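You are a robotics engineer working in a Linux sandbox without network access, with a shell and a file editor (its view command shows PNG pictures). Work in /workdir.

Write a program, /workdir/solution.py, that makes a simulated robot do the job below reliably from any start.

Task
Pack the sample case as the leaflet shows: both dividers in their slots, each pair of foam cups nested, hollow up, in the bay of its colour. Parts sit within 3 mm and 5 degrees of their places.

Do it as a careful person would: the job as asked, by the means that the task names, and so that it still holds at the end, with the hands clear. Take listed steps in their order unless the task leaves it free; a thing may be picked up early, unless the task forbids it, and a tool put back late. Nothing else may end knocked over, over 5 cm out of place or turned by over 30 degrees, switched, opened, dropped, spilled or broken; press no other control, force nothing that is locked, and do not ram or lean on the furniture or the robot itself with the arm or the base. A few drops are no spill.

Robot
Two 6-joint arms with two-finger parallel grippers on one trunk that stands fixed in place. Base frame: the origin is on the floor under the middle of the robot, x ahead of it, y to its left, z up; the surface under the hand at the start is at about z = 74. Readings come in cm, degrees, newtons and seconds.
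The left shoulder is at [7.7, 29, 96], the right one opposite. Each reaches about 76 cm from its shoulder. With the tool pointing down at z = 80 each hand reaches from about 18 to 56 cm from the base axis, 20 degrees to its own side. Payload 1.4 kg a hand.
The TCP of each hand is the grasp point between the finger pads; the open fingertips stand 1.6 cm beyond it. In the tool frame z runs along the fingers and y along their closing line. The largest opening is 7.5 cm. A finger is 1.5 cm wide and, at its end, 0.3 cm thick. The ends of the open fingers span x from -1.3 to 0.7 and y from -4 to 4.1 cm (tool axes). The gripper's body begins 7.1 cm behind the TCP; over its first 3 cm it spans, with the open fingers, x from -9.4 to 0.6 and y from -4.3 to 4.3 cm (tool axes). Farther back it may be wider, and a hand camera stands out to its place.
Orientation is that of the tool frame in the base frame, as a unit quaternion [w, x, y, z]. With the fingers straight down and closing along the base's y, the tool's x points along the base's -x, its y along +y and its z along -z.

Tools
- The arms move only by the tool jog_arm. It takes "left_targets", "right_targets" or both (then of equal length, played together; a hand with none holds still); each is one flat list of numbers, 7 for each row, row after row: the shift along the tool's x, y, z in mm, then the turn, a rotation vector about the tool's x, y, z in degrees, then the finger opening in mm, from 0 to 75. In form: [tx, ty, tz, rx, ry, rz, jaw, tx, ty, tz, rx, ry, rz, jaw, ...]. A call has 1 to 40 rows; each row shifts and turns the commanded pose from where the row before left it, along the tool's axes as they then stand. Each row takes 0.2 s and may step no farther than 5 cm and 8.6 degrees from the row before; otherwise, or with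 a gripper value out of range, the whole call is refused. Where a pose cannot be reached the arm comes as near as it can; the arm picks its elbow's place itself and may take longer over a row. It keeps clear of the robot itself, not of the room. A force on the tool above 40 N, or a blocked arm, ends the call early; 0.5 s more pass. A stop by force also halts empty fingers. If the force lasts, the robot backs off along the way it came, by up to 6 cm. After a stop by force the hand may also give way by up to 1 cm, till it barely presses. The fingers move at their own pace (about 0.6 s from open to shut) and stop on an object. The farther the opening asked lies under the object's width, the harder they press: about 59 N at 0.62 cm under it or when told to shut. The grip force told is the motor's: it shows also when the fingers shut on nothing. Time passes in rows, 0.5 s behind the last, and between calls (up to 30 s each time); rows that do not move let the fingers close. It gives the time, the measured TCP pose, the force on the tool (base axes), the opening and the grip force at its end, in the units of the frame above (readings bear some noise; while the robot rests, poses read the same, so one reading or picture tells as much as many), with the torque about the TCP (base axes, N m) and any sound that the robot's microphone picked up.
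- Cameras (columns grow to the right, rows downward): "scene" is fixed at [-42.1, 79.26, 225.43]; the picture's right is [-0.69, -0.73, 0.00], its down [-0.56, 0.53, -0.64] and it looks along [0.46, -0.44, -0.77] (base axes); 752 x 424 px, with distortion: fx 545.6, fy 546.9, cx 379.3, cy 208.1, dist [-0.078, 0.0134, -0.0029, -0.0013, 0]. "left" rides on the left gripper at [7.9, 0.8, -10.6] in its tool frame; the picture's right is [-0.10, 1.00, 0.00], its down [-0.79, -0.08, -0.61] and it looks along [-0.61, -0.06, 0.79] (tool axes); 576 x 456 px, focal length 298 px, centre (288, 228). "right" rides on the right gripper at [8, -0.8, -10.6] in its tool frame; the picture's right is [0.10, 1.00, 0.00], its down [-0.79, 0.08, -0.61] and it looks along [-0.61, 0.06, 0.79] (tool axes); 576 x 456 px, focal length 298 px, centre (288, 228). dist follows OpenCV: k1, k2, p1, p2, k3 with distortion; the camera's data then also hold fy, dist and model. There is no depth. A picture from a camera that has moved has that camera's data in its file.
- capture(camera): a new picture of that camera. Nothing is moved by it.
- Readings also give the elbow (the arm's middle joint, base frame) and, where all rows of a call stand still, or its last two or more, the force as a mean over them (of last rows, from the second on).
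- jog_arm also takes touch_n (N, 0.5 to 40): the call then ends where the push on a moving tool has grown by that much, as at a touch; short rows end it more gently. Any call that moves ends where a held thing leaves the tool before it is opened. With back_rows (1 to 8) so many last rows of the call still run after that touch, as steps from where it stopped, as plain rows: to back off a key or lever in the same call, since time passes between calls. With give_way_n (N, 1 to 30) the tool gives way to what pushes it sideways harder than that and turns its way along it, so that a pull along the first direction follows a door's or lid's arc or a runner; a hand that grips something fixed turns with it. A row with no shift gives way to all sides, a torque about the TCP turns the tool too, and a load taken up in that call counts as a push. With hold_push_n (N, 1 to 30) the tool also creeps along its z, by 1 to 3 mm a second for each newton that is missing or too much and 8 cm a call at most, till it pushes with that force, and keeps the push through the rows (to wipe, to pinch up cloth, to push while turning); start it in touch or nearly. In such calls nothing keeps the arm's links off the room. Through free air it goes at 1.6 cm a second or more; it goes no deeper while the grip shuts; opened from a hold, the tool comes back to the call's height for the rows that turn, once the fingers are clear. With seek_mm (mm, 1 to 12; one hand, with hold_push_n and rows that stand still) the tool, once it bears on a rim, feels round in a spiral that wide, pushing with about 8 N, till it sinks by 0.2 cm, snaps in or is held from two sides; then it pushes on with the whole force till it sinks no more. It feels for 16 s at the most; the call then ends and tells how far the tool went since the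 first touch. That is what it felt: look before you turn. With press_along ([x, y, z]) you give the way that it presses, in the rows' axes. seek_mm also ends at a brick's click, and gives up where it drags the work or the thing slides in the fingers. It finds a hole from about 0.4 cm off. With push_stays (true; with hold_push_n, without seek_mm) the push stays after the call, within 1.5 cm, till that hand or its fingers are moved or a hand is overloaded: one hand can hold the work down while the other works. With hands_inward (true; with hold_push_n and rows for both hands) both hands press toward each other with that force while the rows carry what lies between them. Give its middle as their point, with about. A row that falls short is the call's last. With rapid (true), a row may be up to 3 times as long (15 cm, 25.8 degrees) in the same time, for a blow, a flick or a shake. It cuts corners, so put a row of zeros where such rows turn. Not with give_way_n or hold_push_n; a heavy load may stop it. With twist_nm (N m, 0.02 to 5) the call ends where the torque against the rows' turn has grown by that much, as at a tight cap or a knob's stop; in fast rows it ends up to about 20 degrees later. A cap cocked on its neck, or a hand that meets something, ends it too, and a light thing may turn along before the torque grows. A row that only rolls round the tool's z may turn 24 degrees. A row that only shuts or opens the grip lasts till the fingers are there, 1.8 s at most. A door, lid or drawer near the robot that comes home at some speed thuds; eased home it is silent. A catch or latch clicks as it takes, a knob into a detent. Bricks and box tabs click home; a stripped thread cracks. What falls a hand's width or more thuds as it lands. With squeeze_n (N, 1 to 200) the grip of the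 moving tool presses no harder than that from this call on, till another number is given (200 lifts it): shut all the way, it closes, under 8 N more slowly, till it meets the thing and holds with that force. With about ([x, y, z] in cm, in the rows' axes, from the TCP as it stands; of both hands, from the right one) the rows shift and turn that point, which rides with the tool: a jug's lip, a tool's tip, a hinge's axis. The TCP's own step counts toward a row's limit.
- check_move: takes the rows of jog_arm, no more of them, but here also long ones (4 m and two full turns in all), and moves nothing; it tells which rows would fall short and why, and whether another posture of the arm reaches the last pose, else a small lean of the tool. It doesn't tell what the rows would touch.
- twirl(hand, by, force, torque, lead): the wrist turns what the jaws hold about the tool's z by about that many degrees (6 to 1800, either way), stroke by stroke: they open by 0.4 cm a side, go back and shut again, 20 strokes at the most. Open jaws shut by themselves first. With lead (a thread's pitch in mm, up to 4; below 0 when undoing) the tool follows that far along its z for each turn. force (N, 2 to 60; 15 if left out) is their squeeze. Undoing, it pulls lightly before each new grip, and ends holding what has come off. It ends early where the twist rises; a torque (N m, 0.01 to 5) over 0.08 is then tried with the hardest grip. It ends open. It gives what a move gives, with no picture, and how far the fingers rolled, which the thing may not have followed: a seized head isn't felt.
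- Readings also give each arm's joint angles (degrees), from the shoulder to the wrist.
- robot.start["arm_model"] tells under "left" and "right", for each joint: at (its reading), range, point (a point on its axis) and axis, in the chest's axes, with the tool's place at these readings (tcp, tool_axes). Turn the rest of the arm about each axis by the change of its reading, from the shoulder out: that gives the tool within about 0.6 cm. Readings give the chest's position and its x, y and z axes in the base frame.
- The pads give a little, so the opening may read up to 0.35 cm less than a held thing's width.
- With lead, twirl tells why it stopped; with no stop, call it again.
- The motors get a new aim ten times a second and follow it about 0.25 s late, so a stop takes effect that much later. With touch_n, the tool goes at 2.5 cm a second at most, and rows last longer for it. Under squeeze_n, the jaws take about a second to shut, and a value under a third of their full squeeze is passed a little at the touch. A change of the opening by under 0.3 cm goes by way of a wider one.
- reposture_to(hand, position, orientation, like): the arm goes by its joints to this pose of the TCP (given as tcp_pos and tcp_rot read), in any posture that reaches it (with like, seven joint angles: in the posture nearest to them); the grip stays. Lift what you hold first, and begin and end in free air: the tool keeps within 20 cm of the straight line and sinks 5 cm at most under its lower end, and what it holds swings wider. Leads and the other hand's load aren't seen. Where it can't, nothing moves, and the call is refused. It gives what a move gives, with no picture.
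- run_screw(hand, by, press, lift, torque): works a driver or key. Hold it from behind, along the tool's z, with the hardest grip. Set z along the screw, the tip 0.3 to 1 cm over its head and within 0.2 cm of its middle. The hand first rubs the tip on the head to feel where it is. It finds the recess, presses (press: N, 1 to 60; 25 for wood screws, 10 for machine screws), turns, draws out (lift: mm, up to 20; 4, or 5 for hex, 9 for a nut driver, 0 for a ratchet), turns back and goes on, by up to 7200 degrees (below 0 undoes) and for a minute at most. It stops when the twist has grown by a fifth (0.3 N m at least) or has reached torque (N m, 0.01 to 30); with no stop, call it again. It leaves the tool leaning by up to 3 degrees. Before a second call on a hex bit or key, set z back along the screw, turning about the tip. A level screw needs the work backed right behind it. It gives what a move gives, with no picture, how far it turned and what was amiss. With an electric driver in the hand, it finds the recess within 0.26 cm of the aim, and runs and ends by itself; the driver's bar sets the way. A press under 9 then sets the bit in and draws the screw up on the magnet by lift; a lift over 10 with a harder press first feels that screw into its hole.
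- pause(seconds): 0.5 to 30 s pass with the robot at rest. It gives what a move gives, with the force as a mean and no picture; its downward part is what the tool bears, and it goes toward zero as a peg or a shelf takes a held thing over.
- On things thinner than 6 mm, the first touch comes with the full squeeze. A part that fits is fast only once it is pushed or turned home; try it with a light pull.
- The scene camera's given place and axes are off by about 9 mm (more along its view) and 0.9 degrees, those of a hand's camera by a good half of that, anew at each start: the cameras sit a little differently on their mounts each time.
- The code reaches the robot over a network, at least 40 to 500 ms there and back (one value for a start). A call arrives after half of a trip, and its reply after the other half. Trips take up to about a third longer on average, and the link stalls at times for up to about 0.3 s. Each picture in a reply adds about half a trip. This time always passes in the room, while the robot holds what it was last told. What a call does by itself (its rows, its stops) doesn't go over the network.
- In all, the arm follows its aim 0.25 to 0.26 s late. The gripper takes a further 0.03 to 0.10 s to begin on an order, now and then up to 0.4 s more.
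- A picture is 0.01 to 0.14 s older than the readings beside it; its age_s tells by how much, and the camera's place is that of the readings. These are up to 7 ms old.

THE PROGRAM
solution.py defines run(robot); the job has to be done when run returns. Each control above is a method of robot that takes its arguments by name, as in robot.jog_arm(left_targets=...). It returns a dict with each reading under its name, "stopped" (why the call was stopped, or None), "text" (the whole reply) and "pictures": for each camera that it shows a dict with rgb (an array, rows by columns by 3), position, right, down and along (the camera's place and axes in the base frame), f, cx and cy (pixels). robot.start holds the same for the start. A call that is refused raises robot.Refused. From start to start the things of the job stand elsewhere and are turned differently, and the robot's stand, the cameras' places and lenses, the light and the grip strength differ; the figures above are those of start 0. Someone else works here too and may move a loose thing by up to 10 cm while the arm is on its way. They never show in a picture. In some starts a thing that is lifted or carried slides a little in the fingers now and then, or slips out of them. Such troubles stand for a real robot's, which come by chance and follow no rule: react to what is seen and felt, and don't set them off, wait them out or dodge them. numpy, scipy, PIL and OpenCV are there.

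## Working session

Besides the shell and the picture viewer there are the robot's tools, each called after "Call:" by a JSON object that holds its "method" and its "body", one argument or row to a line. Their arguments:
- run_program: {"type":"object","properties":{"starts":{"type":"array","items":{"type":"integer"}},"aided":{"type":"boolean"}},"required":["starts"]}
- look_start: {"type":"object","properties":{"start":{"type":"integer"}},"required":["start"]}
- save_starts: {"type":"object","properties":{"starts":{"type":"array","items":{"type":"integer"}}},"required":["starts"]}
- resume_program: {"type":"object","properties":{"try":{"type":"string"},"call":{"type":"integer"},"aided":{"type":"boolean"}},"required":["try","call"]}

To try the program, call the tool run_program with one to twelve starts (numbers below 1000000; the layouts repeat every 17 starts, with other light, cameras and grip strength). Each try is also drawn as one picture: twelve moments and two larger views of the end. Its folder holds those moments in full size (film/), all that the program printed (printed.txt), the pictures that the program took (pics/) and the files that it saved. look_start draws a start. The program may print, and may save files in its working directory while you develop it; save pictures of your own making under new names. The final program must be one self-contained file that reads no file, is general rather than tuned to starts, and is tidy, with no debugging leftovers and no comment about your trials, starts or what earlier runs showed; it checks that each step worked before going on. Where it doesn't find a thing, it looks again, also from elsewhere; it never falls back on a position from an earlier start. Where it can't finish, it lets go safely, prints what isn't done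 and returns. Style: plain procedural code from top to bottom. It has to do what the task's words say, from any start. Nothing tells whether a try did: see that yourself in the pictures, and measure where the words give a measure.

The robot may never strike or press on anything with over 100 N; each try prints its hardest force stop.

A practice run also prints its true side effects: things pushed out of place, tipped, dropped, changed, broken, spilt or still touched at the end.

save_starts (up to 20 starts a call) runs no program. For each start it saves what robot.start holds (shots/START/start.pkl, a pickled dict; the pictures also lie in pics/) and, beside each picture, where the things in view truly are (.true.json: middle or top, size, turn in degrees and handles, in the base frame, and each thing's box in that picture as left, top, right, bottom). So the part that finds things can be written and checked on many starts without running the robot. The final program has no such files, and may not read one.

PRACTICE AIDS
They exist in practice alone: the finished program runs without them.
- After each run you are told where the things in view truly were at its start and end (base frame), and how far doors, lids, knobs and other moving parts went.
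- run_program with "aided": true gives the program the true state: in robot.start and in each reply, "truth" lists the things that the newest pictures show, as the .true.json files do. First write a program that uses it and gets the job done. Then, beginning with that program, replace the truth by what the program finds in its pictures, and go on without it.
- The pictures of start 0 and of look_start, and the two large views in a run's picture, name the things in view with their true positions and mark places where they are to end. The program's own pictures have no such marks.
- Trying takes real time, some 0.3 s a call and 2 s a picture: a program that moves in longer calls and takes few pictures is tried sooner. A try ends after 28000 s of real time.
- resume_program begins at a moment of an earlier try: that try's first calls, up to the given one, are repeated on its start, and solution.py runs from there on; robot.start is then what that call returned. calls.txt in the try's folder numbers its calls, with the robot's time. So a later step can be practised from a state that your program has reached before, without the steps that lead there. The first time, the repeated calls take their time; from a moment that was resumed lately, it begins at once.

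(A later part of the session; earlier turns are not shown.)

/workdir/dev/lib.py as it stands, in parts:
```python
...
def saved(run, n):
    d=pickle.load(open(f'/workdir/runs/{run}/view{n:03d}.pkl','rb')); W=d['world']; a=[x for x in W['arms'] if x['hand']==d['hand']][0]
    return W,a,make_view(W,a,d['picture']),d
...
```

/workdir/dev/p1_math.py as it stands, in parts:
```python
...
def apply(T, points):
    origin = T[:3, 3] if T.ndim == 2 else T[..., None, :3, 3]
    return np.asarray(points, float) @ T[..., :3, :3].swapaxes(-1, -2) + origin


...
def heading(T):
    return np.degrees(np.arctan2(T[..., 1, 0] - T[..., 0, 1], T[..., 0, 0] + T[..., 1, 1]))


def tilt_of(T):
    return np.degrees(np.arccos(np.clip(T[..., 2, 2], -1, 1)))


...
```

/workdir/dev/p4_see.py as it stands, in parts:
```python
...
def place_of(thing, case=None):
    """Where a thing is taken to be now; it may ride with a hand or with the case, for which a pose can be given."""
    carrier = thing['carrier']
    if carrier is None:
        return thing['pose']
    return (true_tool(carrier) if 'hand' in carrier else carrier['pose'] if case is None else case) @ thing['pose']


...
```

```bash
cd /workdir/dev; cat p8_grip.py p9_track.py
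```

```text
# ---------------------------------------------------------------- choosing grips

LEAN, CUP_DEPTH = 33.0, 0.55
OPEN = {'cup': 2.0, 'divider': 1.5}
LOOSE = {'cup': 0.85, 'divider': 0.9}
SHUT = 0.5
HEADROOM = {'cup': 0.9, 'divider': 2.2}


def cup_grips():
    """Tool poses in a cup's frame that pinch its rim, twice (as taken and as held), and their costs."""
    azimuth, flip, twist = grid(np.arange(0, 360, 3), [0, 180], [0, 10, 20])
    wall = turn(z=azimuth) @ shift(0, 4.97, 3.62) @ turn(x=180 - LEAN) @ turn(z=flip)
    grips = wall @ shift(z=CUP_DEPTH) @ turn(y=-twist) @ shift(-0.15, 0, -TIP)
    return grips, grips, twist / 40


def divider_grips():
    """Tool poses in a standing divider's frame, the poses once it hangs free between the pads, and their costs."""
    along, flip, pitch, lean = grid([-6, -4.5, -3, 3, 4.5, 6], [0, 180], [-20, -10, 0, 10, 20],
                                    [0, -10, 10, -20, 20, -26, 26, -32, 32])
    top = shift(along, 0, PLATE[2] - np.where(lean == 0, 1.0, 0.45))
    hand = turn(z=flip) @ turn(y=180 - pitch) @ shift(0.3, 0, -0.8)
    holds = top @ hand
    end_unseen = inverse(holds)[:, 0, 3] > 0
    return top @ turn(x=lean) @ hand, holds, np.abs(along) / 15 + np.abs(pitch) / 40 + np.abs(lean) / 3 + end_unseen


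def backed(T, height=CLUTTER_TOP + 1.2):
    """The tool drawn back along its fingers until their tips stand at the given height."""
    tip = T[..., 2, 3] + TIP * T[..., 2, 2]
    return T @ shift(z=-np.maximum(height - tip, 2) / np.maximum(-T[..., 2, 2], 0.4))


def way_up(world, thing, T):
    """Three shifts that take a thing from T up into free air, out from the platform's edge if it stands near that."""
    skin = apply(T, SKIN[thing['kind']])
    first, margin = (0.4, 1.2) if thing['kind'] == 'cup' else (1.7, 4.5)
    away = max(0, apply(world['platform'] @ PLATFORM[0], PLATFORM[1])[0] + margin - skin[:, 0].min())
    rise = max(CLUTTER_TOP + HEADROOM[thing['kind']] - skin[:, 2].min(), 2 * first)
    return shift([0, away, away], 0, [first, 1.4 * first, rise])


def release_tools(thing, goal, holds):
    """Tool poses for letting go at the goal. An upper cup stays high enough for the outer finger to clear the lower
    one, and a little beyond it, because its far side drops first."""
    if not goal['layer']:
        return shift(z=0.1 if thing['kind'] == 'cup' else 0.05) @ place_of(goal) @ holds
    tips = apply(holds, finger_section(TIP, 0, 1)[[0, 2]])
    depth = (stack(CUP_RADIUS - length(tips[..., :2]), 3.6 - tips[..., 2]) @ [0.545, 0.839]).max(-1)
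    lift = np.clip((depth + 0.1) / 0.839 - NESTED, 0.08, 0.6)
    outward = unit(tips.mean(-2) * [1, 1, 0])
    return place_of(goal) @ pose(np.eye(3), lift[..., None] * (UP - 0.2 * outward)) @ holds


def cups_under(world, thing, T):
    """The other cups that stand where the thing at T would be nested in them."""
    return [t for t in world['things'] if t['kind'] == 'cup' and t is not thing and t['pose'] is not None
            and length(place_of(t)[:3, 3] - T[:3, 3]) < 3.5]


def rating(world, arm, thing, T, tools, width, enough):
    """Cost of taking or leaving the thing at T with each of the tool poses: infinite without reach or room there, on
    the way that the open fingers take, and on the way with the thing."""
    touched = [thing] + cups_under(world, thing, T)
    empty = np.stack([tools, tools @ shift(z=-1), backed(tools)], axis=1)
    laden = way_up(world, thing, T) @ tools[:, None]
    room = joint_room(arm, reading_for(arm, np.concatenate([empty, laden], axis=1))).min(1)
    gap = np.full(len(tools), -1.0)
    some = room > 3
    if some.any():
        gap[some] = clearance(world, arm, tools[some], width, touched)
        some &= gap > enough
    if some.any():
        gap[some] = np.minimum(clearance(world, arm, empty[some], width, touched).min(1),
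                               clearance(world, arm, laden[some], SHUT, touched).min(1))
    cost = np.maximum(0, 1 - room / 18) ** 2 * 3 + np.maximum(0, 1 - gap / (0.4 + 3 * max(enough, 0))) * 2
    return np.where(gap > enough, cost, np.inf)


def goal_rating(world, arm, thing, goal, holds, enough=0.0):
    return rating(world, arm, thing, place_of(goal), release_tools(thing, goal, holds), LOOSE[thing['kind']], enough)


def best_move(world, thing, goals):
    """The cheapest way to take a thing to one of the goals, or None. In the case the fingers open only a little.
    Grips that have failed before cost extra, and so do those close to the rim of a cup underneath."""
    start = place_of(thing)
    grips, holds, base = cup_grips() if thing['kind'] == 'cup' else divider_grips()
    width, enough = (LOOSE[thing['kind']], -0.03) if over_case(world, start) else (OPEN[thing['kind']], 0.25)
    for failed in thing['failed']:
        distance, angle = apart(grips, failed)
        base = base + 2 * ((distance < 2) & (angle < 30))
    for cup in cups_under(world, thing, start):
        above = apply(inverse(place_of(cup)) @ start @ grips, finger_section(TIP, 0, 1))[..., 2].min(-1) - CUP_TOP
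        base = base + 6 * np.clip(0.3 - above, 0, 1)
    best = dict(cost=np.inf)
    for arm in world['arms']:
        taking = base + rating(world, arm, thing, start, start @ grips, width, enough)
        some = np.flatnonzero(np.isfinite(taking))
        for goal in goals if len(some) else ():
            cost = taking[some] + goal_rating(world, arm, thing, goal, holds[some])
            if cost.min() < best['cost']:
                k = some[cost.argmin()]
                best = dict(cost=cost.min(), arm=arm, thing=thing, grip=grips[k], hold=holds[k], width=width)
    return best if np.isfinite(best['cost']) else None


def over_case(world, T):
    return np.abs(apply(inverse(world['case']['pose']), T[:3, 3])[:2]).max() < CASE_OUT


def places_of(world, thing):
    """Where the thing belongs in the case; either end may point either way."""
    if thing['kind'] == 'divider':
        place = shift(z=FLOOR + PLATE[2]) @ turn(z=DIVIDERS[thing['name']]['yaw'])
    else:
        place = shift(*BAYS[thing['bay'], :2], FLOOR + NESTED * thing['layer']) @ turn(z=90)
    return [dict(pose=place @ turn(z=yaw), carrier=world['case'], layer=thing['layer']) for yaw in (0, 180)]


def free_spots(world, cup, near):
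    """Goals on the board where a cup can wait, the roomiest ones close to the point `near`."""
    spots = apply(world['home'], stack(*grid(np.arange(-14, 7, 2), np.arange(-38, 39, 2)), 0))
    boxes, cups = solids(world, [cup])
    room = distance_to(spots + 3.5 * UP, boxes + [(world['platform'] @ shift(z=-3) @ PLATFORM[0], PLATFORM[1])], cups, -20)
    inside = np.abs(apply(inverse(world['case']['pose']), spots)[:, :2]).max(1) < CASE_OUT
    clips = np.abs(apply(inverse(world['home']), spots)[:, 1]) < 15
    cost = np.where(inside | clips | (room < 6), np.inf, length(spots - near) / 10 - np.minimum(room, 9))
    goals = []
    for _ in range(2):
        if np.isfinite(cost).any():
            spot = spots[cost.argmin()]
            goals += [dict(pose=shift(*spot[:2]) @ turn(z=yaw), carrier=None, layer=0) for yaw in range(0, 360, 45)]
            cost[length(spots - spot) < 12] = np.inf
    return goals


# ---------------------------------------------------------------- keeping track of things

AIMED_AT, ACCEPTED = 0.24, 0.3


def make_things():
    """A thing's pose is None while it is missing. `packed` is None until it has been inspected where it now is."""
    things = [dict(kind='divider', name=name) for name in DIVIDERS]
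    things += [dict(kind='cup', name=name, bay=bay) for bay, name in enumerate(BAY_NAMES) for _ in (0, 1)]
    return [dict(thing, pose=None, carrier=None, last=None, packed=None, layer=0, failed=[], inspections=0) for thing in things]


def called(thing):
    return f"{thing['name']} {thing['kind']}"


def twin(world, thing):
    """The other thing of the same colour, if there is one."""
    return next((t for t in world['things'] if t['name'] == thing['name'] and t is not thing), None)


def lose(thing):
    thing.update(last=place_of(thing)[:3, 3], pose=None, carrier=None, packed=None)


def bay_of(view, fit):
    """The bay whose colour disc is most like the cup that was fitted."""
    return np.argmin(length((fit['tone'] + [0.12, 0, 0] - view['discs']) * [0.6, 1, 1]))


def fit_thing(world, views, T, weight, thing, reaches=(8, 6, 4, 3, 2, 2)):
    if thing['kind'] == 'cup':
        fit = fit_cup(world, views, T, weight, thing, reaches)
        return dict(fit, good=good_cup(fit, 35))
    fit = fit_divider(world, views, T, weight, thing, reaches)
    return dict(fit, good=good_divider(fit, 12))


def sight_case(world, view):
    """The case's pose as this picture shows it, or None if it is not about where it was."""
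    fits = []
    for x, y in ((0, 0), (0.4, 0), (-0.4, 0), (0, 0.4), (0, -0.4)):
        T = levelled(world['case']['pose']) @ shift(x, y)
        fits.append(fit_case(world, view, T, (7, 5, 3, 2, 2), loose([0.3, 0.3, 0.15], [0.3, 0.3, 0.7])))
        if fits[0]['least'] > 0.72 or fits[0]['count'] < 40:
            break
    fit = max(fits, key=lambda fit: fit['count'] * (1.1 if fit is fits[0] else 1))
    log('   case', offset(fit['pose'], world['case']['pose']), fit['count'], fit['share'], fit['least'], len(fits))
    return fit['pose'] if fit['share'] > 0.62 and fit['least'] > 0.5 else None


def at_rest(world, view, fit, cup):
    """A cup's pose from its fit; one that is nearly level is taken to stand on its foot."""
    T = fit['pose']
    if tilt_of(T) < 7:
        T = levelled(T @ shift(z=CUP_TOP), T[2, 3])
        T = fit_cup(world, [view], T, loose([0.5, 0.5, 0.3], [0.1, 0.1, 5]), cup, (4, 3, 2))['pose']
    return T


def notice(world, view):
    """Note the cups and the missing dividers that the picture shows."""
    for fit in cups_in(world, view):
        pair = [t for t in world['things'] if t.get('bay') == bay_of(view, fit)]
        distances = [5 if t['pose'] is None else length(place_of(t)[:3, 3] - fit['pose'][:3, 3]) for t in pair]
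        for distance, k in sorted(zip(distances, range(2))):
            cup = pair[k]
            if cup['carrier'] is None:
                put(cup, at_rest(world, view, fit, cup))
                log('   noticed', cup['name'], distance, cup['pose'][:3, 3], tilt_of(cup['pose']))
            if cup['carrier'] is None or distance < 4:
                break
    for divider in world['things'][:2]:
        fit = divider_in(world, view, divider) if divider['pose'] is None else None
        if fit:
            put(divider, fit['pose'])
            log('   noticed', divider['name'], fit['pose'][:3, 3], heading(fit['pose']), tilt_of(fit['pose']))


def look_at(world, target, slants=(0, 10, 20, 30, 40), distances=(30, 34), toward=None):
    """A picture of the target, taken by a free hand and, if given, looking about toward that heading; or None."""
    distance, slant, yaw, twist = grid(distances, slants, np.arange(-180, 180, 15), [0, 20, -20])
    askew = wrap(yaw, 90) / 80 if toward is None else wrap(yaw - toward) / 40
    penalty = np.abs(slant - slants[0]) / 25 + np.abs(distance - distances[0]) / 20 + np.abs(askew)
    for arm in world['arms'] if target[1] > 0 else world['arms'][::-1]:
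        poses = viewpoints(arm, target, distance, slant, yaw, twist)
        if arm['thing'] is None and (joint_room(arm, reading_for(arm, poses)) > 5).any():
            take_over(world, arm)
            if travel(world, arm, best_first(world, arm, poses, penalty), jaw=0):
                return look(world, arm)
    return None


def survey(world, wanted, enough=all):
    """Look over the table until enough of the wanted things are found, first near where one was last."""
    spots = [(-16, 0), (-8, 24), (-11, 41), (8, 39), (-8, -24), (-11, -41), (8, -39), (8, 21), (8, -21), (0, 0)]
    spots = apply(world['home'], [(x, y, 2) for x, y in spots])
    for near in [thing['last'] for thing in wanted if thing['last'] is not None][:1]:
        spots = np.vstack([[near[0], near[1], 2], spots[np.argsort(length(spots - near))]])
    views = []
    for slants, spot in itertools.product(((0, 10, 20, 30, 40), (40, 30, 20)), spots):
        if enough(thing['pose'] is not None for thing in wanted):
            break
        view = look_at(world, spot, slants, (34, 30))
        if view is not None:
            notice(world, view)
            views.append(view)
    return views


def find_case(world):
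    """Look at the case from above, and search for it if it has been moved. Gives the picture."""
    for x, y in ((0, 0), (0, 12), (0, -12), (-10, 0)):
        view = look_at(world, world['case']['pose'][:3, 3] + [x, y, 2], (15, 25, 35), (34, 30, 38))
        if view is not None:
            case = sight_case(world, view)
            if case is None:
                fit = search_case(world, view, 0)
                case = fit['pose'] if convincing(fit) else None
            if case is not None:
                world['case']['pose'] = case
                return view
    raise Trouble('the case is not to be seen')


def inspect(world, view, thing, limit):
    """Measure a thing in the case and note whether it sits within `limit` of its place. Tells whether it was seen.
    An upper cup also tells of the lower one: their walls have the same centre."""
    fit = fit_thing(world, [view], place_of(thing), loose(0.4, 3), thing)
    if not fit['good'] or thing['kind'] == 'cup' and bay_of(view, fit) != thing['bay']:
        log('INSPECT unseen', called(thing), fit['count'], fit['share'], fit.get('stripe'), fit.get('tone'))
        return False
    T = fit['pose']
    goal = min(map(place_of, places_of(world, thing)), key=lambda goal: apart(T, goal)[1])
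    if thing['kind'] == 'divider':
        marks, extra = [[-9, 0, 2], [9, 0, 2]], 0
    elif thing['layer']:
        marks, extra = np.outer([0, 1.8, CUP_BALL], UP), np.array([0.05, 0, 0.02])
    else:
        marks, extra = np.outer([2.5], UP), 0
    misses = apply(T, marks) - apply(goal, marks)
    misses = np.maximum(length(misses[:, :2]) - extra, np.abs(misses[:, 2]) - 0.08)
    thing['packed'] = bool(misses.max() < limit and apart(T, goal)[1] < 16 * limit)
    put(thing, goal if thing['packed'] and thing['kind'] == 'divider' else T, world['case'])
    log('INSPECT', called(thing), thing['layer'], thing['packed'], misses, offset(T, goal), fit['count'], fit['share'])
    return True


def inspect_closely(world, thing, limit):
    """Inspect a thing in the case from the side, from one viewpoint after another until it is seen."""
    middle = place_of(thing)[:3, 3]
    first = heading(place_of(thing)) + 70 if thing['kind'] == 'divider' else -90 * np.sign(middle[1])
    for toward in first + np.array([0, 120, 240]):
        slants, distances = ((20, 30, 40), (21, 24, 28)) if thing['kind'] == 'cup' else ((35, 45, 25), (28, 32))
        view = look_at(world, middle + 2 * UP, slants, distances, toward)
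        case = None if view is None else sight_case(world, view)
        if case is not None:
            world['case']['pose'] = case
            if inspect(world, view, thing, limit):
                return
    lose(thing)


def review(world):
    """Find the case anew, check what is packed and not covered, and note what else has got into the picture."""
    view = find_case(world)
    doubtful = []
    for thing in world['things']:
        other = twin(world, thing)
        covered = other is not None and other['packed'] and other['layer'] > thing['layer']
        if thing['packed'] and not covered and not (inspect(world, view, thing, ACCEPTED) and thing['packed']):
            doubtful.append(thing)
    for thing in doubtful:
        inspect_closely(world, thing, ACCEPTED)
    if not all(thing['packed'] for thing in world['things']):
        notice(world, view)
```

```bash
cd /workdir/dev; cat pa_handle.py pb_main.py dbg.py
```

```text
# ---------------------------------------------------------------- handling

SQUEEZE = 15
# The jaws read less than the first width when they are empty, and more than the second on more than one wall.
GRIP_WIDTHS = (0.135, 0.58)


def firmly(stopped):
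    if stopped:
        raise Trouble(f'the arm was stopped ({stopped})')


def sight_resting(world, arm, thing):
    """Look at a thing that the hand is about to take, and make sure that it is about where it was thought to be."""
    view, before = look(world, arm), place_of(thing)
    play = ([0.6, 0.6, 0.3], [3, 3, 4]) if thing['kind'] == 'cup' else ([0.3, 0.4, 0.1], [0.3, 0.3, 1])
    fit = fit_thing(world, [view], before, hinged(before, before, *play), thing)
    log('   resting', thing['name'], offset(fit['pose'], before), fit['count'], fit['share'], fit['good'])
    if not fit['good']:
        lose(thing)
        raise Trouble(f'the {called(thing)} is not where it was')
    put(thing, fit['pose'], thing['carrier'])
    distance, angle = apart(fit['pose'], before)
    if distance > 1.0 or angle > 9:
        raise Trouble(f'the {called(thing)} has shifted')


def feel_held(arm):
    """Tell by the jaws' width whether the hand still holds its thing, and note its loss."""
    if arm['thing'] is not None and arm['width'] < GRIP_WIDTHS[0]:
        lose(arm['thing'])
        arm['thing'] = None
    return arm['thing'] is not None


def sight_held(world, arm, views):
    """Measure how the thing sits in the fingers. Its own hand's camera sees a divider only edge on."""
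    thing, pads = arm['thing'], true_tool(arm) @ shift(0, 0, 1.1)
    if not feel_held(arm):
        raise Trouble(f'the {called(thing)} is not in the fingers')
    edge_on = thing['kind'] == 'divider' and len(views) == 1
    if edge_on:
        play, slips = ([0.3, 0.15, 0.02], [0.2, 0.2, 1.5]), np.zeros((1, 6))
    elif thing['kind'] == 'divider':
        play = ([0.5, 0.15, 0.3], [2, 5, 2.5])
        slips = stack(*grid([0, 0.7, -0.7], [0], [0, 0.5], [0], [0, 5, -5, 11, -11, 18, -18, 27, -27], [0]))
    else:
        play = ([0.5, 0.2, 0.3], [4, 5, 4])
        slips = stack(*grid([0], [0], [0], [0, 12, -12], [0, 11, -11, 24, -24, 40, -40], [0, 12, -12]))
    fits = []
    for slip in slips[np.argsort(length(slips * [12, 12, 12, 1, 1, 1]))]:
        T = pads @ nudged(np.eye(4), slip) @ inverse(pads) @ place_of(thing)
        fits.append(fit_thing(world, views, T, hinged(T, pads, *play), thing))
        if max(fit['good'] * fit['share'] for fit in fits) > 0.82 - 0.01 * len(fits):
            break
    fit = max(fits, key=lambda fit: fit['good'] * fit['share'] * fit['count'])
    log('   held', thing['name'], hinged(fit['pose'], pads, 1, 1) @ offset(fit['pose'], place_of(thing)), fit['count'], fit['share'], fit['good'], len(fits), 'width', arm['width'])
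    if fit['good']:
        put(thing, fit['pose'], arm)
    elif not edge_on:
        raise Trouble(f'the {called(thing)} cannot be made out in the fingers')


def pick_up(world, move):
    """Take the thing with the planned grip and lift it clear."""
    arm, thing, grip = move['arm'], move['thing'], move['grip']
    log('move', called(thing), arm['hand'], move['cost'])
    thing['failed'].append(grip)
    take_over(world, arm)
    if not travel(world, arm, backed(place_of(thing) @ grip), jaw=10 * move['width']):
        raise Trouble(f'there is no free way to the {called(thing)}')
    for back in (2, 0):
        sight_resting(world, arm, thing)
        tool = place_of(thing) @ grip @ shift(z=-back)
        firmly(slide(arm, tool, 0.8))
        settle(arm, tool, 0.12 if back else 0.06, 3)
    if apart(true_tool(arm), tool)[0] > 0.25:
        raise Trouble(f'the fingers do not get to the {called(thing)}')
    start = place_of(thing)
    for cup in cups_under(world, thing, start):
        cup['packed'] = None
    set_jaw(arm, 0, squeeze_n=SQUEEZE)
    log('   at grip', offset(true_tool(arm), tool), arm['width'])
    if not GRIP_WIDTHS[0] < arm['width'] < GRIP_WIDTHS[1]:
        set_jaw(arm, 10 * move['width'])
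        lose(thing)
        raise Trouble(f'the fingers did not shut on the {called(thing)} as they should')
    thing.update(carrier=arm, pose=inverse(move['hold']), packed=None, origin=start)
    arm['thing'] = thing
    for lift in way_up(world, thing, start):
        firmly(slide(arm, lift @ tool, 1.0))
    jog(arm, rest=2)
    sight_held(world, arm, [look(world, arm)])
    thing['failed'].pop()


def tool_for(arm, goal, lift=np.eye(4)):
    """The tool pose that holds the thing ready to be let go at the goal, shifted by lift."""
    return lift @ release_tools(arm['thing'], goal, inverse(arm['thing']['pose']))


def post_watcher(world, arm, goal):
    """Bring the other hand's camera to where it sees the face of the divider that the arm is about to insert."""
    other, T = partner(world, arm), place_of(goal)
    distance, slant, yaw, twist = grid([26, 30, 34, 38], [40, 48, 56, 64], np.arange(-180, 180, 10), [0, 20, -20])
    poses = viewpoints(other, T[:3, 3] + 3 * UP, distance, slant, yaw, twist)
    askew = np.abs(wrap(yaw - heading(T) - 90, 90))
    eyes = (poses @ other['seat'])[:, :3, 3]
    targets = apply(T, [[-11, 0, 4], [0, 0, 4], [11, 0, 4]])
    sights = targets + np.linspace(0.15, 1, 8)[:, None, None] * (eyes[:, None, None] - targets)
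    balls, radii = arm_balls(arm, true_tool(arm))
    hidden = ((length(sights[..., None, :] - balls) - radii).min((1, 3)) < 1).sum(1)
    penalty = (askew / 35) ** 2 + distance / 12 + np.abs(slant - 56) / 25 + 2 * hidden
    clear = joint_room(other, reading_for(other, poses)) > 5
    clear[clear] = partner_gap(world, other, poses[clear], tool_for(arm, goal)) > 1.5
    if not travel(world, other, best_first(world, other, poses[clear], penalty[clear]), jaw=0):
        raise Trouble('the other hand finds no place to watch from')


def sight_work(world, arm, goal, watched=False):
    """Measure the case and the held thing anew, if `watched` with the other hand's camera as well."""
    views = [look(world, arm)]
    if goal['carrier'] is not None:
        case = sight_case(world, views[0])
        if case is None:
            raise Trouble('the case is not where it was')
        world['case']['pose'] = case
    if watched:
        view = look(world, partner(world, arm))
        seen = sight_case(world, view)
        if seen is None:
            raise Trouble('the other hand does not see the case')
        views.append(dict(view, pose=world['case']['pose'] @ inverse(seen) @ view['pose']))
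    sight_held(world, arm, views)


def steer(world, arm, goal, height, within, tries):
    """Bring the held thing to a height over its goal, and correct it by the pictures. Tells how far off it stays."""
    thing = arm['thing']
    divider = thing['kind'] == 'divider'
    for _ in range(tries):
        tool = tool_for(arm, goal, shift(z=height))
        firmly(slide(arm, tool, 0.8))
        settle(arm, tool, 0.5 * within, 11 if divider else 5, 5 if tries > 1 else 1)
        sight_work(world, arm, goal, divider)
        wanted = tool_for(arm, goal, shift(z=height)) @ thing['pose']
        skin = SKIN[thing['kind']]
        miss = length((apply(place_of(thing), skin) - apply(wanted, skin)) * [1, 1, 0.6]).max()
        log('   at', height, 'miss', miss, offset(place_of(thing), wanted), 'tool', offset(true_tool(arm), tool))
        if miss < within:
            break
    return miss


def let_go(arm):
    """Open the fingers a little, if they hold something, and draw them out along themselves."""
    thing = arm['thing']
    if thing is not None:
        put(thing, place_of(thing))
        set_jaw(arm, 10 * LOOSE[thing['kind']])
        arm['thing'] = None
    tool = true_tool(arm)
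    if tool[2, 3] + TIP * tool[2, 2] < CLUTTER_TOP + 0.6:
        slide(arm, tool @ shift(z=-1.6), 0.5)
        slide(arm, backed(tool))
        jog(arm, rest=1)


def set_down(world, arm, goal):
    """Carry the held thing to the goal, lower it under the cameras' watch, let it go and see how it sits."""
    thing = arm['thing']
    high = way_up(world, thing, place_of(goal))[-1]
    take_over(world, arm)
    if not travel(world, arm, tool_for(arm, goal, high)):
        raise Trouble(f'there is no free way for the {called(thing)}')
    sight_work(world, arm, goal)
    if thing['kind'] == 'divider':
        post_watcher(world, arm, goal)
        sight_work(world, arm, goal, True)
        for height, within, tries in ((4.85, 0.1, 6), (3.8, 0.25, 1), (1.8, 0.3, 1), (0, 0.2, 2)):
            if steer(world, arm, goal, height, within, tries) > 2 * within:
                raise Trouble(f'the {called(thing)} does not go into its slots')
    else:
        steer(world, arm, goal, high[2, 3] - 1, 0.4, 2)
        if steer(world, arm, goal, 0.8, 0.15 if goal['carrier'] else 0.4, 3) > 0.5:
            raise Trouble(f'the {called(thing)} does not get down to its place')
        tool = tool_for(arm, goal)
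        firmly(slide(arm, tool, 0.5))
        settle(arm, tool, 0.06, 4)
        log('   release', offset(true_tool(arm), tool), 'lift', (tool @ thing['pose'])[2, 3] - place_of(goal)[2, 3], 'gap', clearance(world, arm, true_tool(arm), LOOSE['cup'], [t for t in world['things'] if t.get('bay') == thing['bay']]), 'az', unit((true_tool(arm) - place_of(goal))[:2, 3]))
    let_go(arm)
    thing.update(pose=goal['pose'], carrier=goal['carrier'])
    if goal['carrier'] is not None and thing['kind'] == 'cup':
        view = look(world, arm)
        case = sight_case(world, view)
        if case is not None:
            world['case']['pose'] = case
            if inspect(world, view, thing, AIMED_AT) and not thing['packed']:
                thing['packed'] = None


# ---------------------------------------------------------------- the job

def due(world):
    """The things that can serve for the first step of the leaflet that is not done."""
    for divider in world['things'][:2]:
        if not divider['packed']:
            return [divider]
    for layer, bay in itertools.product((0, 1), range(len(BAYS))):
        waiting = [t for t in world['things'] if t.get('bay') == bay and not t['packed']]
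        if len(waiting) == 2 - layer:
            for cup in waiting:
                cup['layer'] = layer
            return waiting
    return []


def topmost_stray(world):
    """The highest thing that lies in the case without being packed, or None."""
    strays = [t for t in world['things'] if not t['packed'] and t['pose'] is not None and over_case(world, place_of(t))]
    return max(strays, key=lambda thing: place_of(thing)[2, 3], default=None)


def take(world, things, aside=False):
    """Pick up one of the things with a grip for its place or, failing that, for a spot where it can be taken anew."""
    moves = [] if aside else [best_move(world, thing, places_of(world, thing)) for thing in things]
    if not any(moves) and things[0]['kind'] == 'cup':
        moves = [best_move(world, cup, free_spots(world, cup, place_of(cup)[:3, 3])) for cup in things]
    if not any(moves):
        raise Trouble(f'there is no grip for a {called(things[0])}')
    pick_up(world, min(filter(None, moves), key=lambda move: move['cost']))


def deliver(world, arm):
    """Bring the held thing to its place. A cup is set down on the board instead if it came out of the case, if it is
    not its turn, or if the grip does not allow its place."""
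    thing = arm['thing']
    choices = [places_of(world, thing)]
    if thing['kind'] == 'cup':
        ready = any(t is thing for t in due(world)) and not over_case(world, thing['origin'])
        choices = ([places_of(world, thing)] if ready else []) + [free_spots(world, thing, place_of(thing)[:3, 3])]
    for goals in choices:
        costs = [goal_rating(world, arm, thing, goal, inverse(thing['pose'])[None], -0.08)[0] for goal in goals]
        log('   deliver', np.array(costs))
        if np.isfinite(costs).any():
            set_down(world, arm, goals[np.argmin(costs)])
            return
    raise Trouble(f'the {called(thing)} cannot be set down as it is held')


def next_step(world):
    """Do the most pressing thing. Tells whether there was any."""
    holder = next((arm for arm in world['arms'] if arm['thing'] is not None), None)
    stray, wanted = topmost_stray(world), due(world)
    found = [thing for thing in wanted if thing['pose'] is not None]
    if holder is not None:
        deliver(world, holder)
    elif stray is not None and stray['packed'] is None:
        other = twin(world, stray)
        stray['layer'] = int(other is not None and bool(other['packed']))
        inspect_closely(world, stray, AIMED_AT + 0.02 * min(stray['inspections'], 3))
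        stray['inspections'] += 1
    elif stray is not None:
        take(world, [stray], aside=stray['kind'] == 'cup')
    elif found:
        take(world, found)
    elif wanted:
        survey(world, wanted, any)
        if all(thing['pose'] is None for thing in wanted):
            raise Trouble(f'a {called(wanted[0])} is not to be seen')
    return bool(wanted)


def get_clear(world):
    """Bring both hands up into free air, with what they still hold."""
    for arm in world['arms']:
        jog(arm, rest=2)
        if feel_held(arm):
            slide(arm, way_up(world, arm['thing'], place_of(arm['thing']))[-1] @ true_tool(arm), 1.0)
        else:
            let_go(arm)


def pack(world):
    """Work through the steps, taking stock after any trouble, until a last review finds everything in place."""
    troubles, shaken = 0, False
    for _ in range(90):
        try:
            if shaken:
                get_clear(world)
                review(world)
                shaken = False
            if not next_step(world):
                review(world)
                if not due(world):
                    return
        except (Trouble, world['arms'][0]['robot'].Refused) as trouble:
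            print(f'Trouble: {trouble}')
            log('TROUBLE', trouble)
            troubles, shaken = troubles + 1, True
            if troubles > 10:
                raise
    raise Trouble('the parts do not come to sit in their places')


def put_back(world, arm):
    """Lower what the hand holds where it was taken from, or else where it is, until it nearly touches, and let go."""
    thing = arm['thing']
    travel(world, arm, way_up(world, thing, thing['origin'])[-1] @ thing['origin'] @ inverse(thing['pose']))
    skin = apply(place_of(thing), SKIN[thing['kind']])
    drop = max(distance_to(skin, *solids(world, [thing])).min() - 0.2, 0)
    slide(arm, shift(z=-drop) @ true_tool(arm), 0.5, touch_n=20)
    let_go(arm)


def give_up(world):
    """Leave the hands empty and clear, as far as that can be done."""
    for arm in world['arms']:
        try:
            if feel_held(arm):
                put_back(world, arm)
            let_go(arm)
        except (Trouble, arm['robot'].Refused) as trouble:
            print(f'Trouble: {trouble}')
            set_jaw(arm, 10 * OPEN['cup'])


def run(robot):
    world = make_world(robot)
    things = make_things()
    try:
        learn_arms(world)
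        world['things'] = things
        measure_platform(world, survey(world, things))
        pack(world)
        print('The case is packed.')
    except (Trouble, robot.Refused) as trouble:
        give_up(world)
        print(f'Stopped: {trouble}. Not packed:', ', '.join(called(thing) for thing in things if not thing['packed']))


import pickle as _pk, time as _time
np.set_printoptions(precision=2, suppress=True, linewidth=200)
_LOG = open('log.txt', 'w')
_VIEWS = []
def log(*a):
    print(*[round(x, 2) if isinstance(x, float) else x for x in a], file=_LOG, flush=True)
def _snap(world):
    import copy
    w = dict(world, arms=[{k: v for k, v in a.items()} for a in world['arms']])
    robots = [a['robot'] for a in world['arms']]
    for a in world['arms']: a['robot'] = None
    w = copy.deepcopy(world)
    for a, r in zip(world['arms'], robots): a['robot'] = r
    return w
_N = [0]
def look(world, arm):
    import inspect as _insp
    reply = arm['robot'].capture(camera=arm['hand'])
    picture = reply['pictures'][arm['hand']]
    who = '<'.join(f.function for f in _insp.stack()[1:4])
    _pk.dump(dict(world=_snap(world), hand=arm['hand'], picture=picture, who=who, truth=reply.get('truth')), open('view%03d.pkl' % _N[0], 'wb'))
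    log('[view %d]' % _N[0], arm['hand'], who)
    world['truth'] = reply.get('truth')
    _N[0] += 1
    return make_view(world, arm, picture)
```

```bash
cd /workdir/dev; cat lib.py v.py t36.py t34.py sub.py mkres.py; diff ../tmp/p7_old.py p7_find.py; ls ../runs | tail -12
```

```text
import glob, pickle, types, json, time, sys
for _f in sorted(glob.glob('/workdir/dev/p[0-9a-z]_*.py')): exec(compile(open(_f).read(), _f, 'exec'))
from mont import mont
np.set_printoptions(precision=2, suppress=True, linewidth=170)
def fake(s): return types.SimpleNamespace(start=pickle.load(open(f'/workdir/shots/{s}/start.pkl','rb')))
def truth(s): return json.load(open(f'/workdir/shots/{s}/pics/000_scene.true.json'))['things']
def draw(view, pts, zoom=1, colour=(0,255,0), im=None):
    if im is None: im=cv2.resize((255*(np.clip(view['image'],0,255)[...,::-1]/255)**.8).astype(np.uint8),None,fx=zoom,fy=zoom,interpolation=cv2.INTER_CUBIC)
    if len(pts):
        for p in (project(view,pts[:,:3])+.5)*zoom-.5:
            if np.abs(p).max()<5000: cv2.circle(im,tuple((p*16).astype(int)),10,colour,-1,cv2.LINE_AA,4)
    return im
def log(*a): print(*[round(x, 2) if isinstance(x, float) else x for x in a])
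def saved(run, n):
    d=pickle.load(open(f'/workdir/runs/{run}/view{n:03d}.pkl','rb')); W=d['world']; a=[x for x in W['arms'] if x['hand']==d['hand']][0]
    return W,a,make_view(W,a,d['picture']),d
class Fake:
    Refused=RuntimeError
    def __init__(s,n):
        s.start=fake(n).start; s.T={h:read_pose(s.start,h) for h in HANDS}; s.w={h:7.5 for h in HANDS}; s.rows=0
    def jog_arm(s,left_targets=None,right_targets=None,**o):
        h='left' if left_targets else 'right'
        for r in np.reshape(left_targets or right_targets,(-1,7)):
            assert length(r[:3])<50 and length(r[3:6])<8.6,r
            s.T[h]=s.T[h]@nudged(np.eye(4),r[:6]/[10,10,10,1,1,1]); s.w[h]=r[6]/10; s.rows+=1
        q=Rotation.from_matrix(s.T[h][:3,:3]).as_quat()
        return {'stopped':None,h+'_tcp_pos':s.T[h][:3,3]+BOARD_HEIGHT*UP,h+'_tcp_rot':q[[3,0,1,2]],h+'_gripper_width':s.w[h]}
def true_world(s):
    r=Fake(s); W=make_world(r); tr=truth(s); c=[t for t in tr if t['name']=='sample case'][0]['centre']
    W.update(home=shift(c[0],c[1]),doubt=0); W['case']['pose']=W['home']
    for name,t in zip(DIVIDERS,tr[:2]): W['things'].append(dict(kind='divider',name=name,carrier=None,pose=shift(*t['centre'][:2],2.2)@turn(z=90)))
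    for b,t in zip((0,0,1,1,2,2,3,3),[t for t in tr if t['name']=='foam cup']):
        side=np.sign(t['centre'][1]-c[1])
        W['things'].append(dict(kind='cup',name='cup%d'%b,bay=b,carrier=None,pose=shift(*t['centre'][:2],t['centre'][2]-74.8)@turn(x=-side*t['tilt'])@turn(z=t['yaw'])@shift(z=-1.8)))
    return W
# v.py run n1 n2 ... : montage with the world's model drawn
from lib import *
run=sys.argv[1]; ims=[]; labs=[]; zoom=float(__import__('os').environ.get('Z',1))
for n in map(int,sys.argv[2:]):
    W,a,v,d=saved(run,n); im=draw(v,[],zoom)
    if not __import__('os').environ.get('RAW'):
        b,c=solids(W)
        draw(v,visible(v,moved_edges(W['case']['pose'],np.vstack([FLOOR_EDGES,OUTER_RIM,INNER_RIM])),b,c),zoom,im=im)
        for t in W['things']:
            if t['pose'] is None: continue
            e=np.vstack(cup_edges(place_of(t),v)) if t['kind']=='cup' else divider_edges(place_of(t),v)
            draw(v,visible(v,e,*solids(W,[t])),zoom,(0,0,255),im)
    ims.append(im); labs.append('%d %s %s'%(n,a['hand'],d['who'][:40]))
mont(ims,'../tmp/m.png',int(__import__('os').environ.get('C',3)),1,labs)
from lib import *
for run,n in (('015_start2',123),('015_start0',21),('015_start5',23)):
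    W,a,v,d=saved(run,n); t=time.time(); sight_held(W,a,[v]); print(time.time()-t)
for n in (124,139,140,265):
    W,a,v,d=saved('015_start2',n); W['case']['pose']=sight_case(W,v)
    for t in W['things'][2:]:
        if t['bay']==1 and t is not a['thing']: t.update(pose=None,carrier=None)
    t=time.time(); print(n,[(BAY_NAMES[bay_of(v,f)],apply(f['pose'],[0,0,1.8]),round(tilt_of(f['pose'])),round(f['share'],2)) for f in cups_in(W,v)],time.time()-t)
    print([(x['centre'],x['tilt']) for x in d['truth'] if x['name']=='foam cup'])
from lib import *
ims=[];labs=[]
for run,n,b in [('015_start2',n,0) for n in (90,112,124,125,127,129,130)]+[('015_start2',120,1),('011_start4',120,0)]:
    W,a,v,d=saved(run,n)
    for t in W['things']: t.setdefault('packed',False); t.setdefault('layer',0)
    W['case']['pose']=sight_case(W,v)
    t=max([t for t in W['things'] if t.get('bay')==b],key=lambda t:place_of(t)[2,3])
    fit=fit_thing(W,[v],place_of(t),loose(.4,3),t); T=fit['pose']
    uv=project(v,apply(T,CUP_HULL)); c=(uv.min(0)+uv.max(0))/2; h=(uv.max(0)-uv.min(0)).max()/2+12
    z=300/h; vv=dict(v,image=255*(np.clip(v['image'],0,255)/255)**(.6 if b==0 else 1))
    bx,cu=solids(W,[t]); cu=[o for o in cu if length(o[:3,3]-T[:3,3])>5]
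    im=draw(vv,[],z)
    for e,col in zip(cup_edges(T,v),((0,255,0),(0,0,255),(255,255,0))): draw(vv,visible(v,e,bx,cu),z,col,im)
    ims.append(cv2.getRectSubPix(im,(600,600),tuple(c*z))); labs.append('%d %s'%(n,offset(T,levelled(T))[3:]))
mont(ims,'../tmp/m.png',3,1,labs)
def sub(f,a,b):
    s=open(f).read(); assert s.count(a)==1,(f,s.count(a),a); open(f,'w').write(s.replace(a,b))
def cut(f,a,b,new):
    s=open(f).read(); i=s.index(a); j=s.index(b,i+1) if b else len(s); open(f,'w').write(s[:i]+new+s[j:])
# mkres.py run viewN -> res.py with the embedded world; prints the call number
import sys,pickle,base64,zlib
run,n=sys.argv[1],int(sys.argv[2])
d=pickle.load(open(f'/workdir/runs/{run}/view{n:03d}.pkl','rb')); W=d['world']; W.pop('truth',None)
calls=[l.split()[0] for l in open(f'/workdir/runs/{run}/calls.txt') if 'capture' in l]
import glob
first=int(sorted(glob.glob(f'/workdir/runs/{run}/view*.pkl'))[0][-7:-4])
total=len(glob.glob(f'/workdir/runs/{run}/view*.pkl'))
print('call',calls[n-first+len(calls)-total],d['who'])
open('res.py','w').write(f'''
def resumed(robot):
    import base64, zlib
    world = _pk.loads(zlib.decompress(base64.b64decode({base64.b64encode(zlib.compress(pickle.dumps(W)))!r})))
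    for a in world['arms']: a['robot'] = robot
    return world
''')
30c30,31
<     """A cup's outline along its rim and along its wall, and the borders of its stripe, as far as they face the eye."""
---
>     """A cup's rim, the outline of its wall and the borders of its stripe, as far as they face the eye."""
>     eye = apply(inverse(T), view['pose'][:3, 3])
37a39
>     rim = CUP_RIM if unit(eye - CUP_TOP * UP)[2] > 0.15 else outline[on_rim]
40,43c42,45
<         points = bowl_points(np.arange(-4.65, 4.7, 0.3), side * STRIPE)
<         rows = np.c_[points, unit(np.gradient(points, axis=0)), np.tile([0, side, 0], (len(points), 1))]
<         stripe.append(rows[through_mouth(points, apply(inverse(T), view['pose'][:3, 3]))])
<     return [moved_edges(T, edges) for edges in (outline[on_rim], outline[~on_rim], np.vstack(stripe))]
---
>         line = bowl_points(np.arange(-4.65, 4.7, 0.3), side * STRIPE)
>         rows = np.c_[line, unit(np.gradient(line, axis=0)), np.tile([0, side, 0], (len(line), 1))]
>         stripe.append(rows[through_mouth(line, eye)])
>     return [moved_edges(T, edges) for edges in (rim, outline[points[:, 2] < 2.5], np.vstack(stripe))]
47,48c49,51
<     boxes, cups = solids(world, [cup])
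<     cups = [other for other in cups if length(other[:3, 3] - T[:3, 3]) > 5]
---
>     boxes, known = solids(world, [cup])
>     cups = [other for other in known if length(other[:3, 3] - T[:3, 3]) > 5]
>     nested = cup is not None and any(length(other[:3, 3] - T[:3, 3]) < 2.5 for other in known)
53c56
<         return [(rim, None, inside), (wall, None, None), (stripe, None, inside)]
---
>         return [(rim, None, inside), (stripe, None, inside)] + ([] if nested else [(wall, None, None)])
73c76
<     return fit['share'] > 0.72 and fit['count'] > count and fit['stripe'] > 0.025 and fit['tone'] is not None
---
>     return fit['share'] > 0.7 and fit['count'] > count and fit['stripe'] > 0.025 and fit['tone'] is not None
92,93d94
<     out = ring(1, 0, 80)
<     rim = np.c_[CUP_RADIUS * out + CUP_TOP * UP, np.cross(UP, out), out]
95c96
<     for score, T in search(view, [rim], [0], 10):
---
>     for score, T in search(view, [CUP_RIM], [0], 10):
013_start4
014_start4
015_start0
015_start2
015_start5
016_start5
017_start0
017_start2
017_start20
017_start27
017_start5
017_start7
```

```bash
cd /workdir/dev; grep -n "held" ../runs/017_start7/log.txt | awk '{print}' | sed -n 14,50p; python3 v.py 017_start7 64 80 82 && cp ../tmp/m.png ../tmp/m1.png; Z=1 python3 v.py 017_start20 73 75 77
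```

```text
142:   held yellow [-0.01 -0.04 -0.03  0.01  0.17  0.01] 148 0.83 True 1 width 0.26
148:   held yellow [-0.02  0.03  0.    0.47 -0.21 -0.08] 143 0.84 True 1 width 0.26
154:   held yellow [ 0.08  0.01  0.01 -0.05 -0.13  0.11] 121 0.9 True 1 width 0.26
160:   held yellow [-0.2  -0.03 -0.03  0.22 -0.05 -0.05] 96 0.91 True 1 width 0.26
166:   held yellow [ 0.16 -0.01 -0.02  0.1   0.67  0.13] 94 0.9 True 1 width 0.26
178:   held black [-0.24 -0.02 -0.11 -0.75  0.23  3.05] 91 0.71 True 11 width 0.22
182:   held black [-0.07 -0.04  0.04 -0.24 -0.    0.24] 89 0.75 True 8 width 0.22
185:   held black [-0.01 -0.   -0.05 -0.04  0.08 -0.05] 84 0.71 True 12 width 0.22
189:   held black [ 0.06  0.09 -0.02  0.65 -0.39  0.6 ] 75 0.7 True 12 width 0.22
193:   held black [ 0.04  0.04 -0.    0.11 -0.13  0.13] 71 0.66 False 63 width 0.22
206:   held black [ 0.03 -0.11  0.53 -2.71  1.79  0.47] 105 0.79 True 4 width 0.2
209:   held black [-0.01 -0.02  0.01 -0.16  0.05 -0.21] 105 0.79 True 4 width 0.2
213:   held black [ 0.03  0.02  0.03 -0.04 -0.04  0.05] 102 0.83 True 1 width 0.2
226:   held pink [ 0.23  0.05 -0.1   1.43  0.38 -2.53] 130 0.92 True 1 width 0.22
230:   held pink [-0.    0.02 -0.04  0.16 -0.01  0.03] 133 0.94 True 1 width 0.22
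233:   held pink [-0.01  0.01  0.04  0.19  0.01  0.05] 130 0.92 True 1 width 0.22
237:   held pink [ 0.05 -0.01 -0.08 -0.07 -0.01 -0.06] 132 0.94 True 1 width 0.22
253:   held pink [ 0.44  0.01  0.35  3.33 -1.29 -6.52] 85 0.65 False 63 width 0.19
264:   held pink [ 0.45  0.05  0.37  3.81 -1.7  -6.81] 86 0.65 False 63 width 0.19
275:   held pink [ 0.44  0.06  0.42  3.76 -1.63 -6.86] 84 0.64 False 63 width 0.19
286:   held pink [ 0.45  0.05  0.35  3.7  -1.5  -6.8 ] 86 0.65 False 63 width 0.19
297:   held pink [ 0.47  0.06  0.37  3.76 -1.45 -6.68] 88 0.67 False 63 width 0.19
308:   held pink [ 0.46  0.07  0.34  3.53 -1.53 -6.68] 88 0.67 False 63 width 0.2
319:   held pink [ 0.44  0.09  0.36  3.56 -1.45 -6.65] 82 0.62 False 63 width 0.2
330:   held pink [ 0.48  0.06  0.34  3.44 -1.38 -6.74] 88 0.67 False 63 width 0.2
341:   held pink [ 0.46  0.05  0.32  3.51 -1.29 -6.65] 86 0.65 False 63 width 0.2
352:   held pink [ 0.47  0.08  0.33  4.03 -1.3  -7.02] 87 0.66 False 63 width 0.2
```

View /workdir/tmp/m1.png

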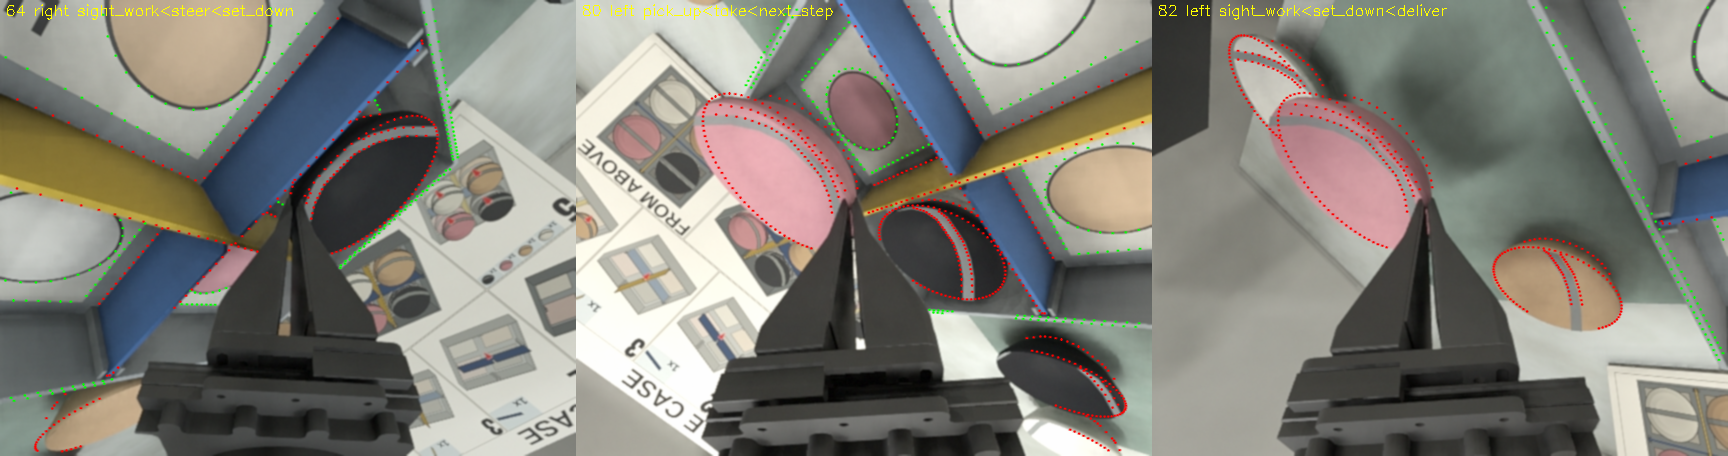

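```bash
cd /workdir/dev; sed -n 238,256p ../runs/017_start7/log.txt; python3 - <<'E'
from lib import *
for n in (77,78,79,80,82):
    W,a,v,d=saved('017_start7',n)
    print(n,[(x['centre'],x.get('tilt'),x.get('yaw')) for x in d['truth'] if x['name']=='foam cup'])
    for t in W['things'][4:6]: print('   ',apply(place_of(t),[0,0,1.8])+[0,0,74.8],tilt_of(place_of(t)),heading(place_of(t)))
E
Z=1.4 C=2 python3 v.py 017_start7 78 79 80 82
```

```text
   at 0.8 miss 0.11 [ 0.02  0.02  0.14  0.35 -0.19 -0.17] tool [ 0.05 -0.02 -0.02  0.23 -0.11 -0.19]
   release [-0.03 -0.03 -0.03 -0.32 -0.12  0.34] lift 0.1 gap 0.03 az [-0.72  0.69]
[view 76] right set_down<deliver<next_step
   case [-0.16  0.22  0.09  0.09 -0.02  0.3 ] 272 0.86 0.8 1
INSPECT pink cup 0 False [0.37] [ 0.21 -0.3   0.04 -0.03 -0.05  0.07] 137 0.97
[view 77] right look_at<inspect_closely<next_step
   case [ 0.13 -0.03 -0.03 -0.   -0.27 -0.2 ] 433 0.95 0.92 1
INSPECT pink cup 0 False [0.41] [ 0.26 -0.31 -0.04 -0.07  0.01  0.18] 140 0.97
move pink cup left 1.62
[view 78] left sight_resting<pick_up<take
   resting pink [-0.06  0.17 -0.08 -0.05  0.24  0.13] 131 0.98 True
[view 79] left sight_resting<pick_up<take
   resting pink [ 0.08  0.1   0.01 -0.1   0.02  0.08] 123 0.98 True
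   at grip [ 0.02  0.1  -0.06  0.39  0.05  0.29] 0.19
[view 80] left pick_up<take<next_step
   held pink [ 0.44  0.01  0.35  3.33 -1.29 -6.52] 85 0.65 False 63 width 0.19
TROUBLE the pink cup cannot be made out in the fingers
[view 81] right look_at<find_case<review
   case [-0.07  0.05 -0.13 -0.14  0.29 -0.  ] 601 0.92 0.85 1
77 [([45.2, 29.0, 76.6], 0, -37.0), ([46.8, 11.4, 77.0], 0, -91.0), ([47.0, -0.6, 77.0], 0, 90.0), ([28.7, 40.7, 76.6], 0, 141.0), ([47.2, -15.4, 76.6], 0, -1.0), ([30.0, 25.5, 76.6], 0, 84.0), ([48.7, 43.2, 76.6], 0, 9.0), ([22.4, -27.5, 76.6], 0, -173.0)]
    [28.52 41.28 76.52] 0.007124842982197143 141.1550154954996
    [46.77 -0.41 77.12] 0.056134661342670186 90.04595996803528
78 [([45.2, 29.0, 76.6], 0, -37.0), ([46.8, 11.4, 77.0], 0, -91.0), ([47.0, -0.6, 77.0], 0, 90.0), ([28.7, 40.7, 76.6], 0, 141.0), ([47.2, -15.4, 76.6], 0, -1.0), ([30.0, 25.5, 76.6], 0, 84.0), ([48.7, 43.2, 76.6], 0, 9.0), ([22.4, -27.5, 76.6], 0, -173.0)]
    [28.52 41.28 76.52] 0.007124842982197143 141.1550154954996
    [46.93 -0.47 77.04] 0.22069185857632126 89.9490590211851
79 [([45.2, 29.0, 76.6], 0, -37.0), ([46.8, 11.4, 77.0], 0, -91.0), ([47.0, -0.6, 77.0], 0, 90.0), ([28.7, 40.7, 76.6], 0, 141.0), ([47.2, -15.4, 76.6], 0, -1.0), ([30.0, 25.5, 76.6], 0, 84.0), ([48.7, 43.2, 76.6], 0, 9.0), ([22.4, -27.5, 76.6], 0, -173.0)]
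    [28.52 41.28 76.52] 0.007124842982197143 141.1550154954996
    [46.87 -0.29 76.95] 0.04216374103441434 90.07564091475112
80 [([45.2, 29.0, 76.6], 0, -37.0), ([46.8, 11.4, 77.0], 0, -91.0), ([47.2, -0.5, 83.3], 5, 95.0), ([28.7, 40.7, 76.6], 0, 141.0), ([47.2, -15.4, 76.6], 0, -1.0), ([30.0, 25.5, 76.6], 0, 84.0), ([48.7, 43.2, 76.6], 0, 9.0), ([22.4, -27.5, 76.6], 0, -173.0)]
    [28.52 41.28 76.52] 0.007124842982197143 141.1550154954996
    [46.99 -0.14 83.07] 0.4827401782135705 90.0745347358873
82 [([45.2, 29.0, 76.6], 0, -37.0), ([46.8, 11.4, 77.0], 0, -91.0), ([30.8, -16.5, 83.2], 5, 5.0), ([28.7, 40.7, 76.6], 0, 141.0), ([47.2, -15.4, 76.6], 0, -1.0), ([30.0, 25.5, 76.6], 0, 84.0), ([48.7, 43.2, 76.6], 0, 9.0), ([22.4, -27.5, 76.6], 0, -173.0)]
    [28.52 41.28 76.52] 0.007124842982197143 141.1550154954996
    [ 30.58 -16.26  82.89] 0.6379201193582276 0.15310775537002427
```

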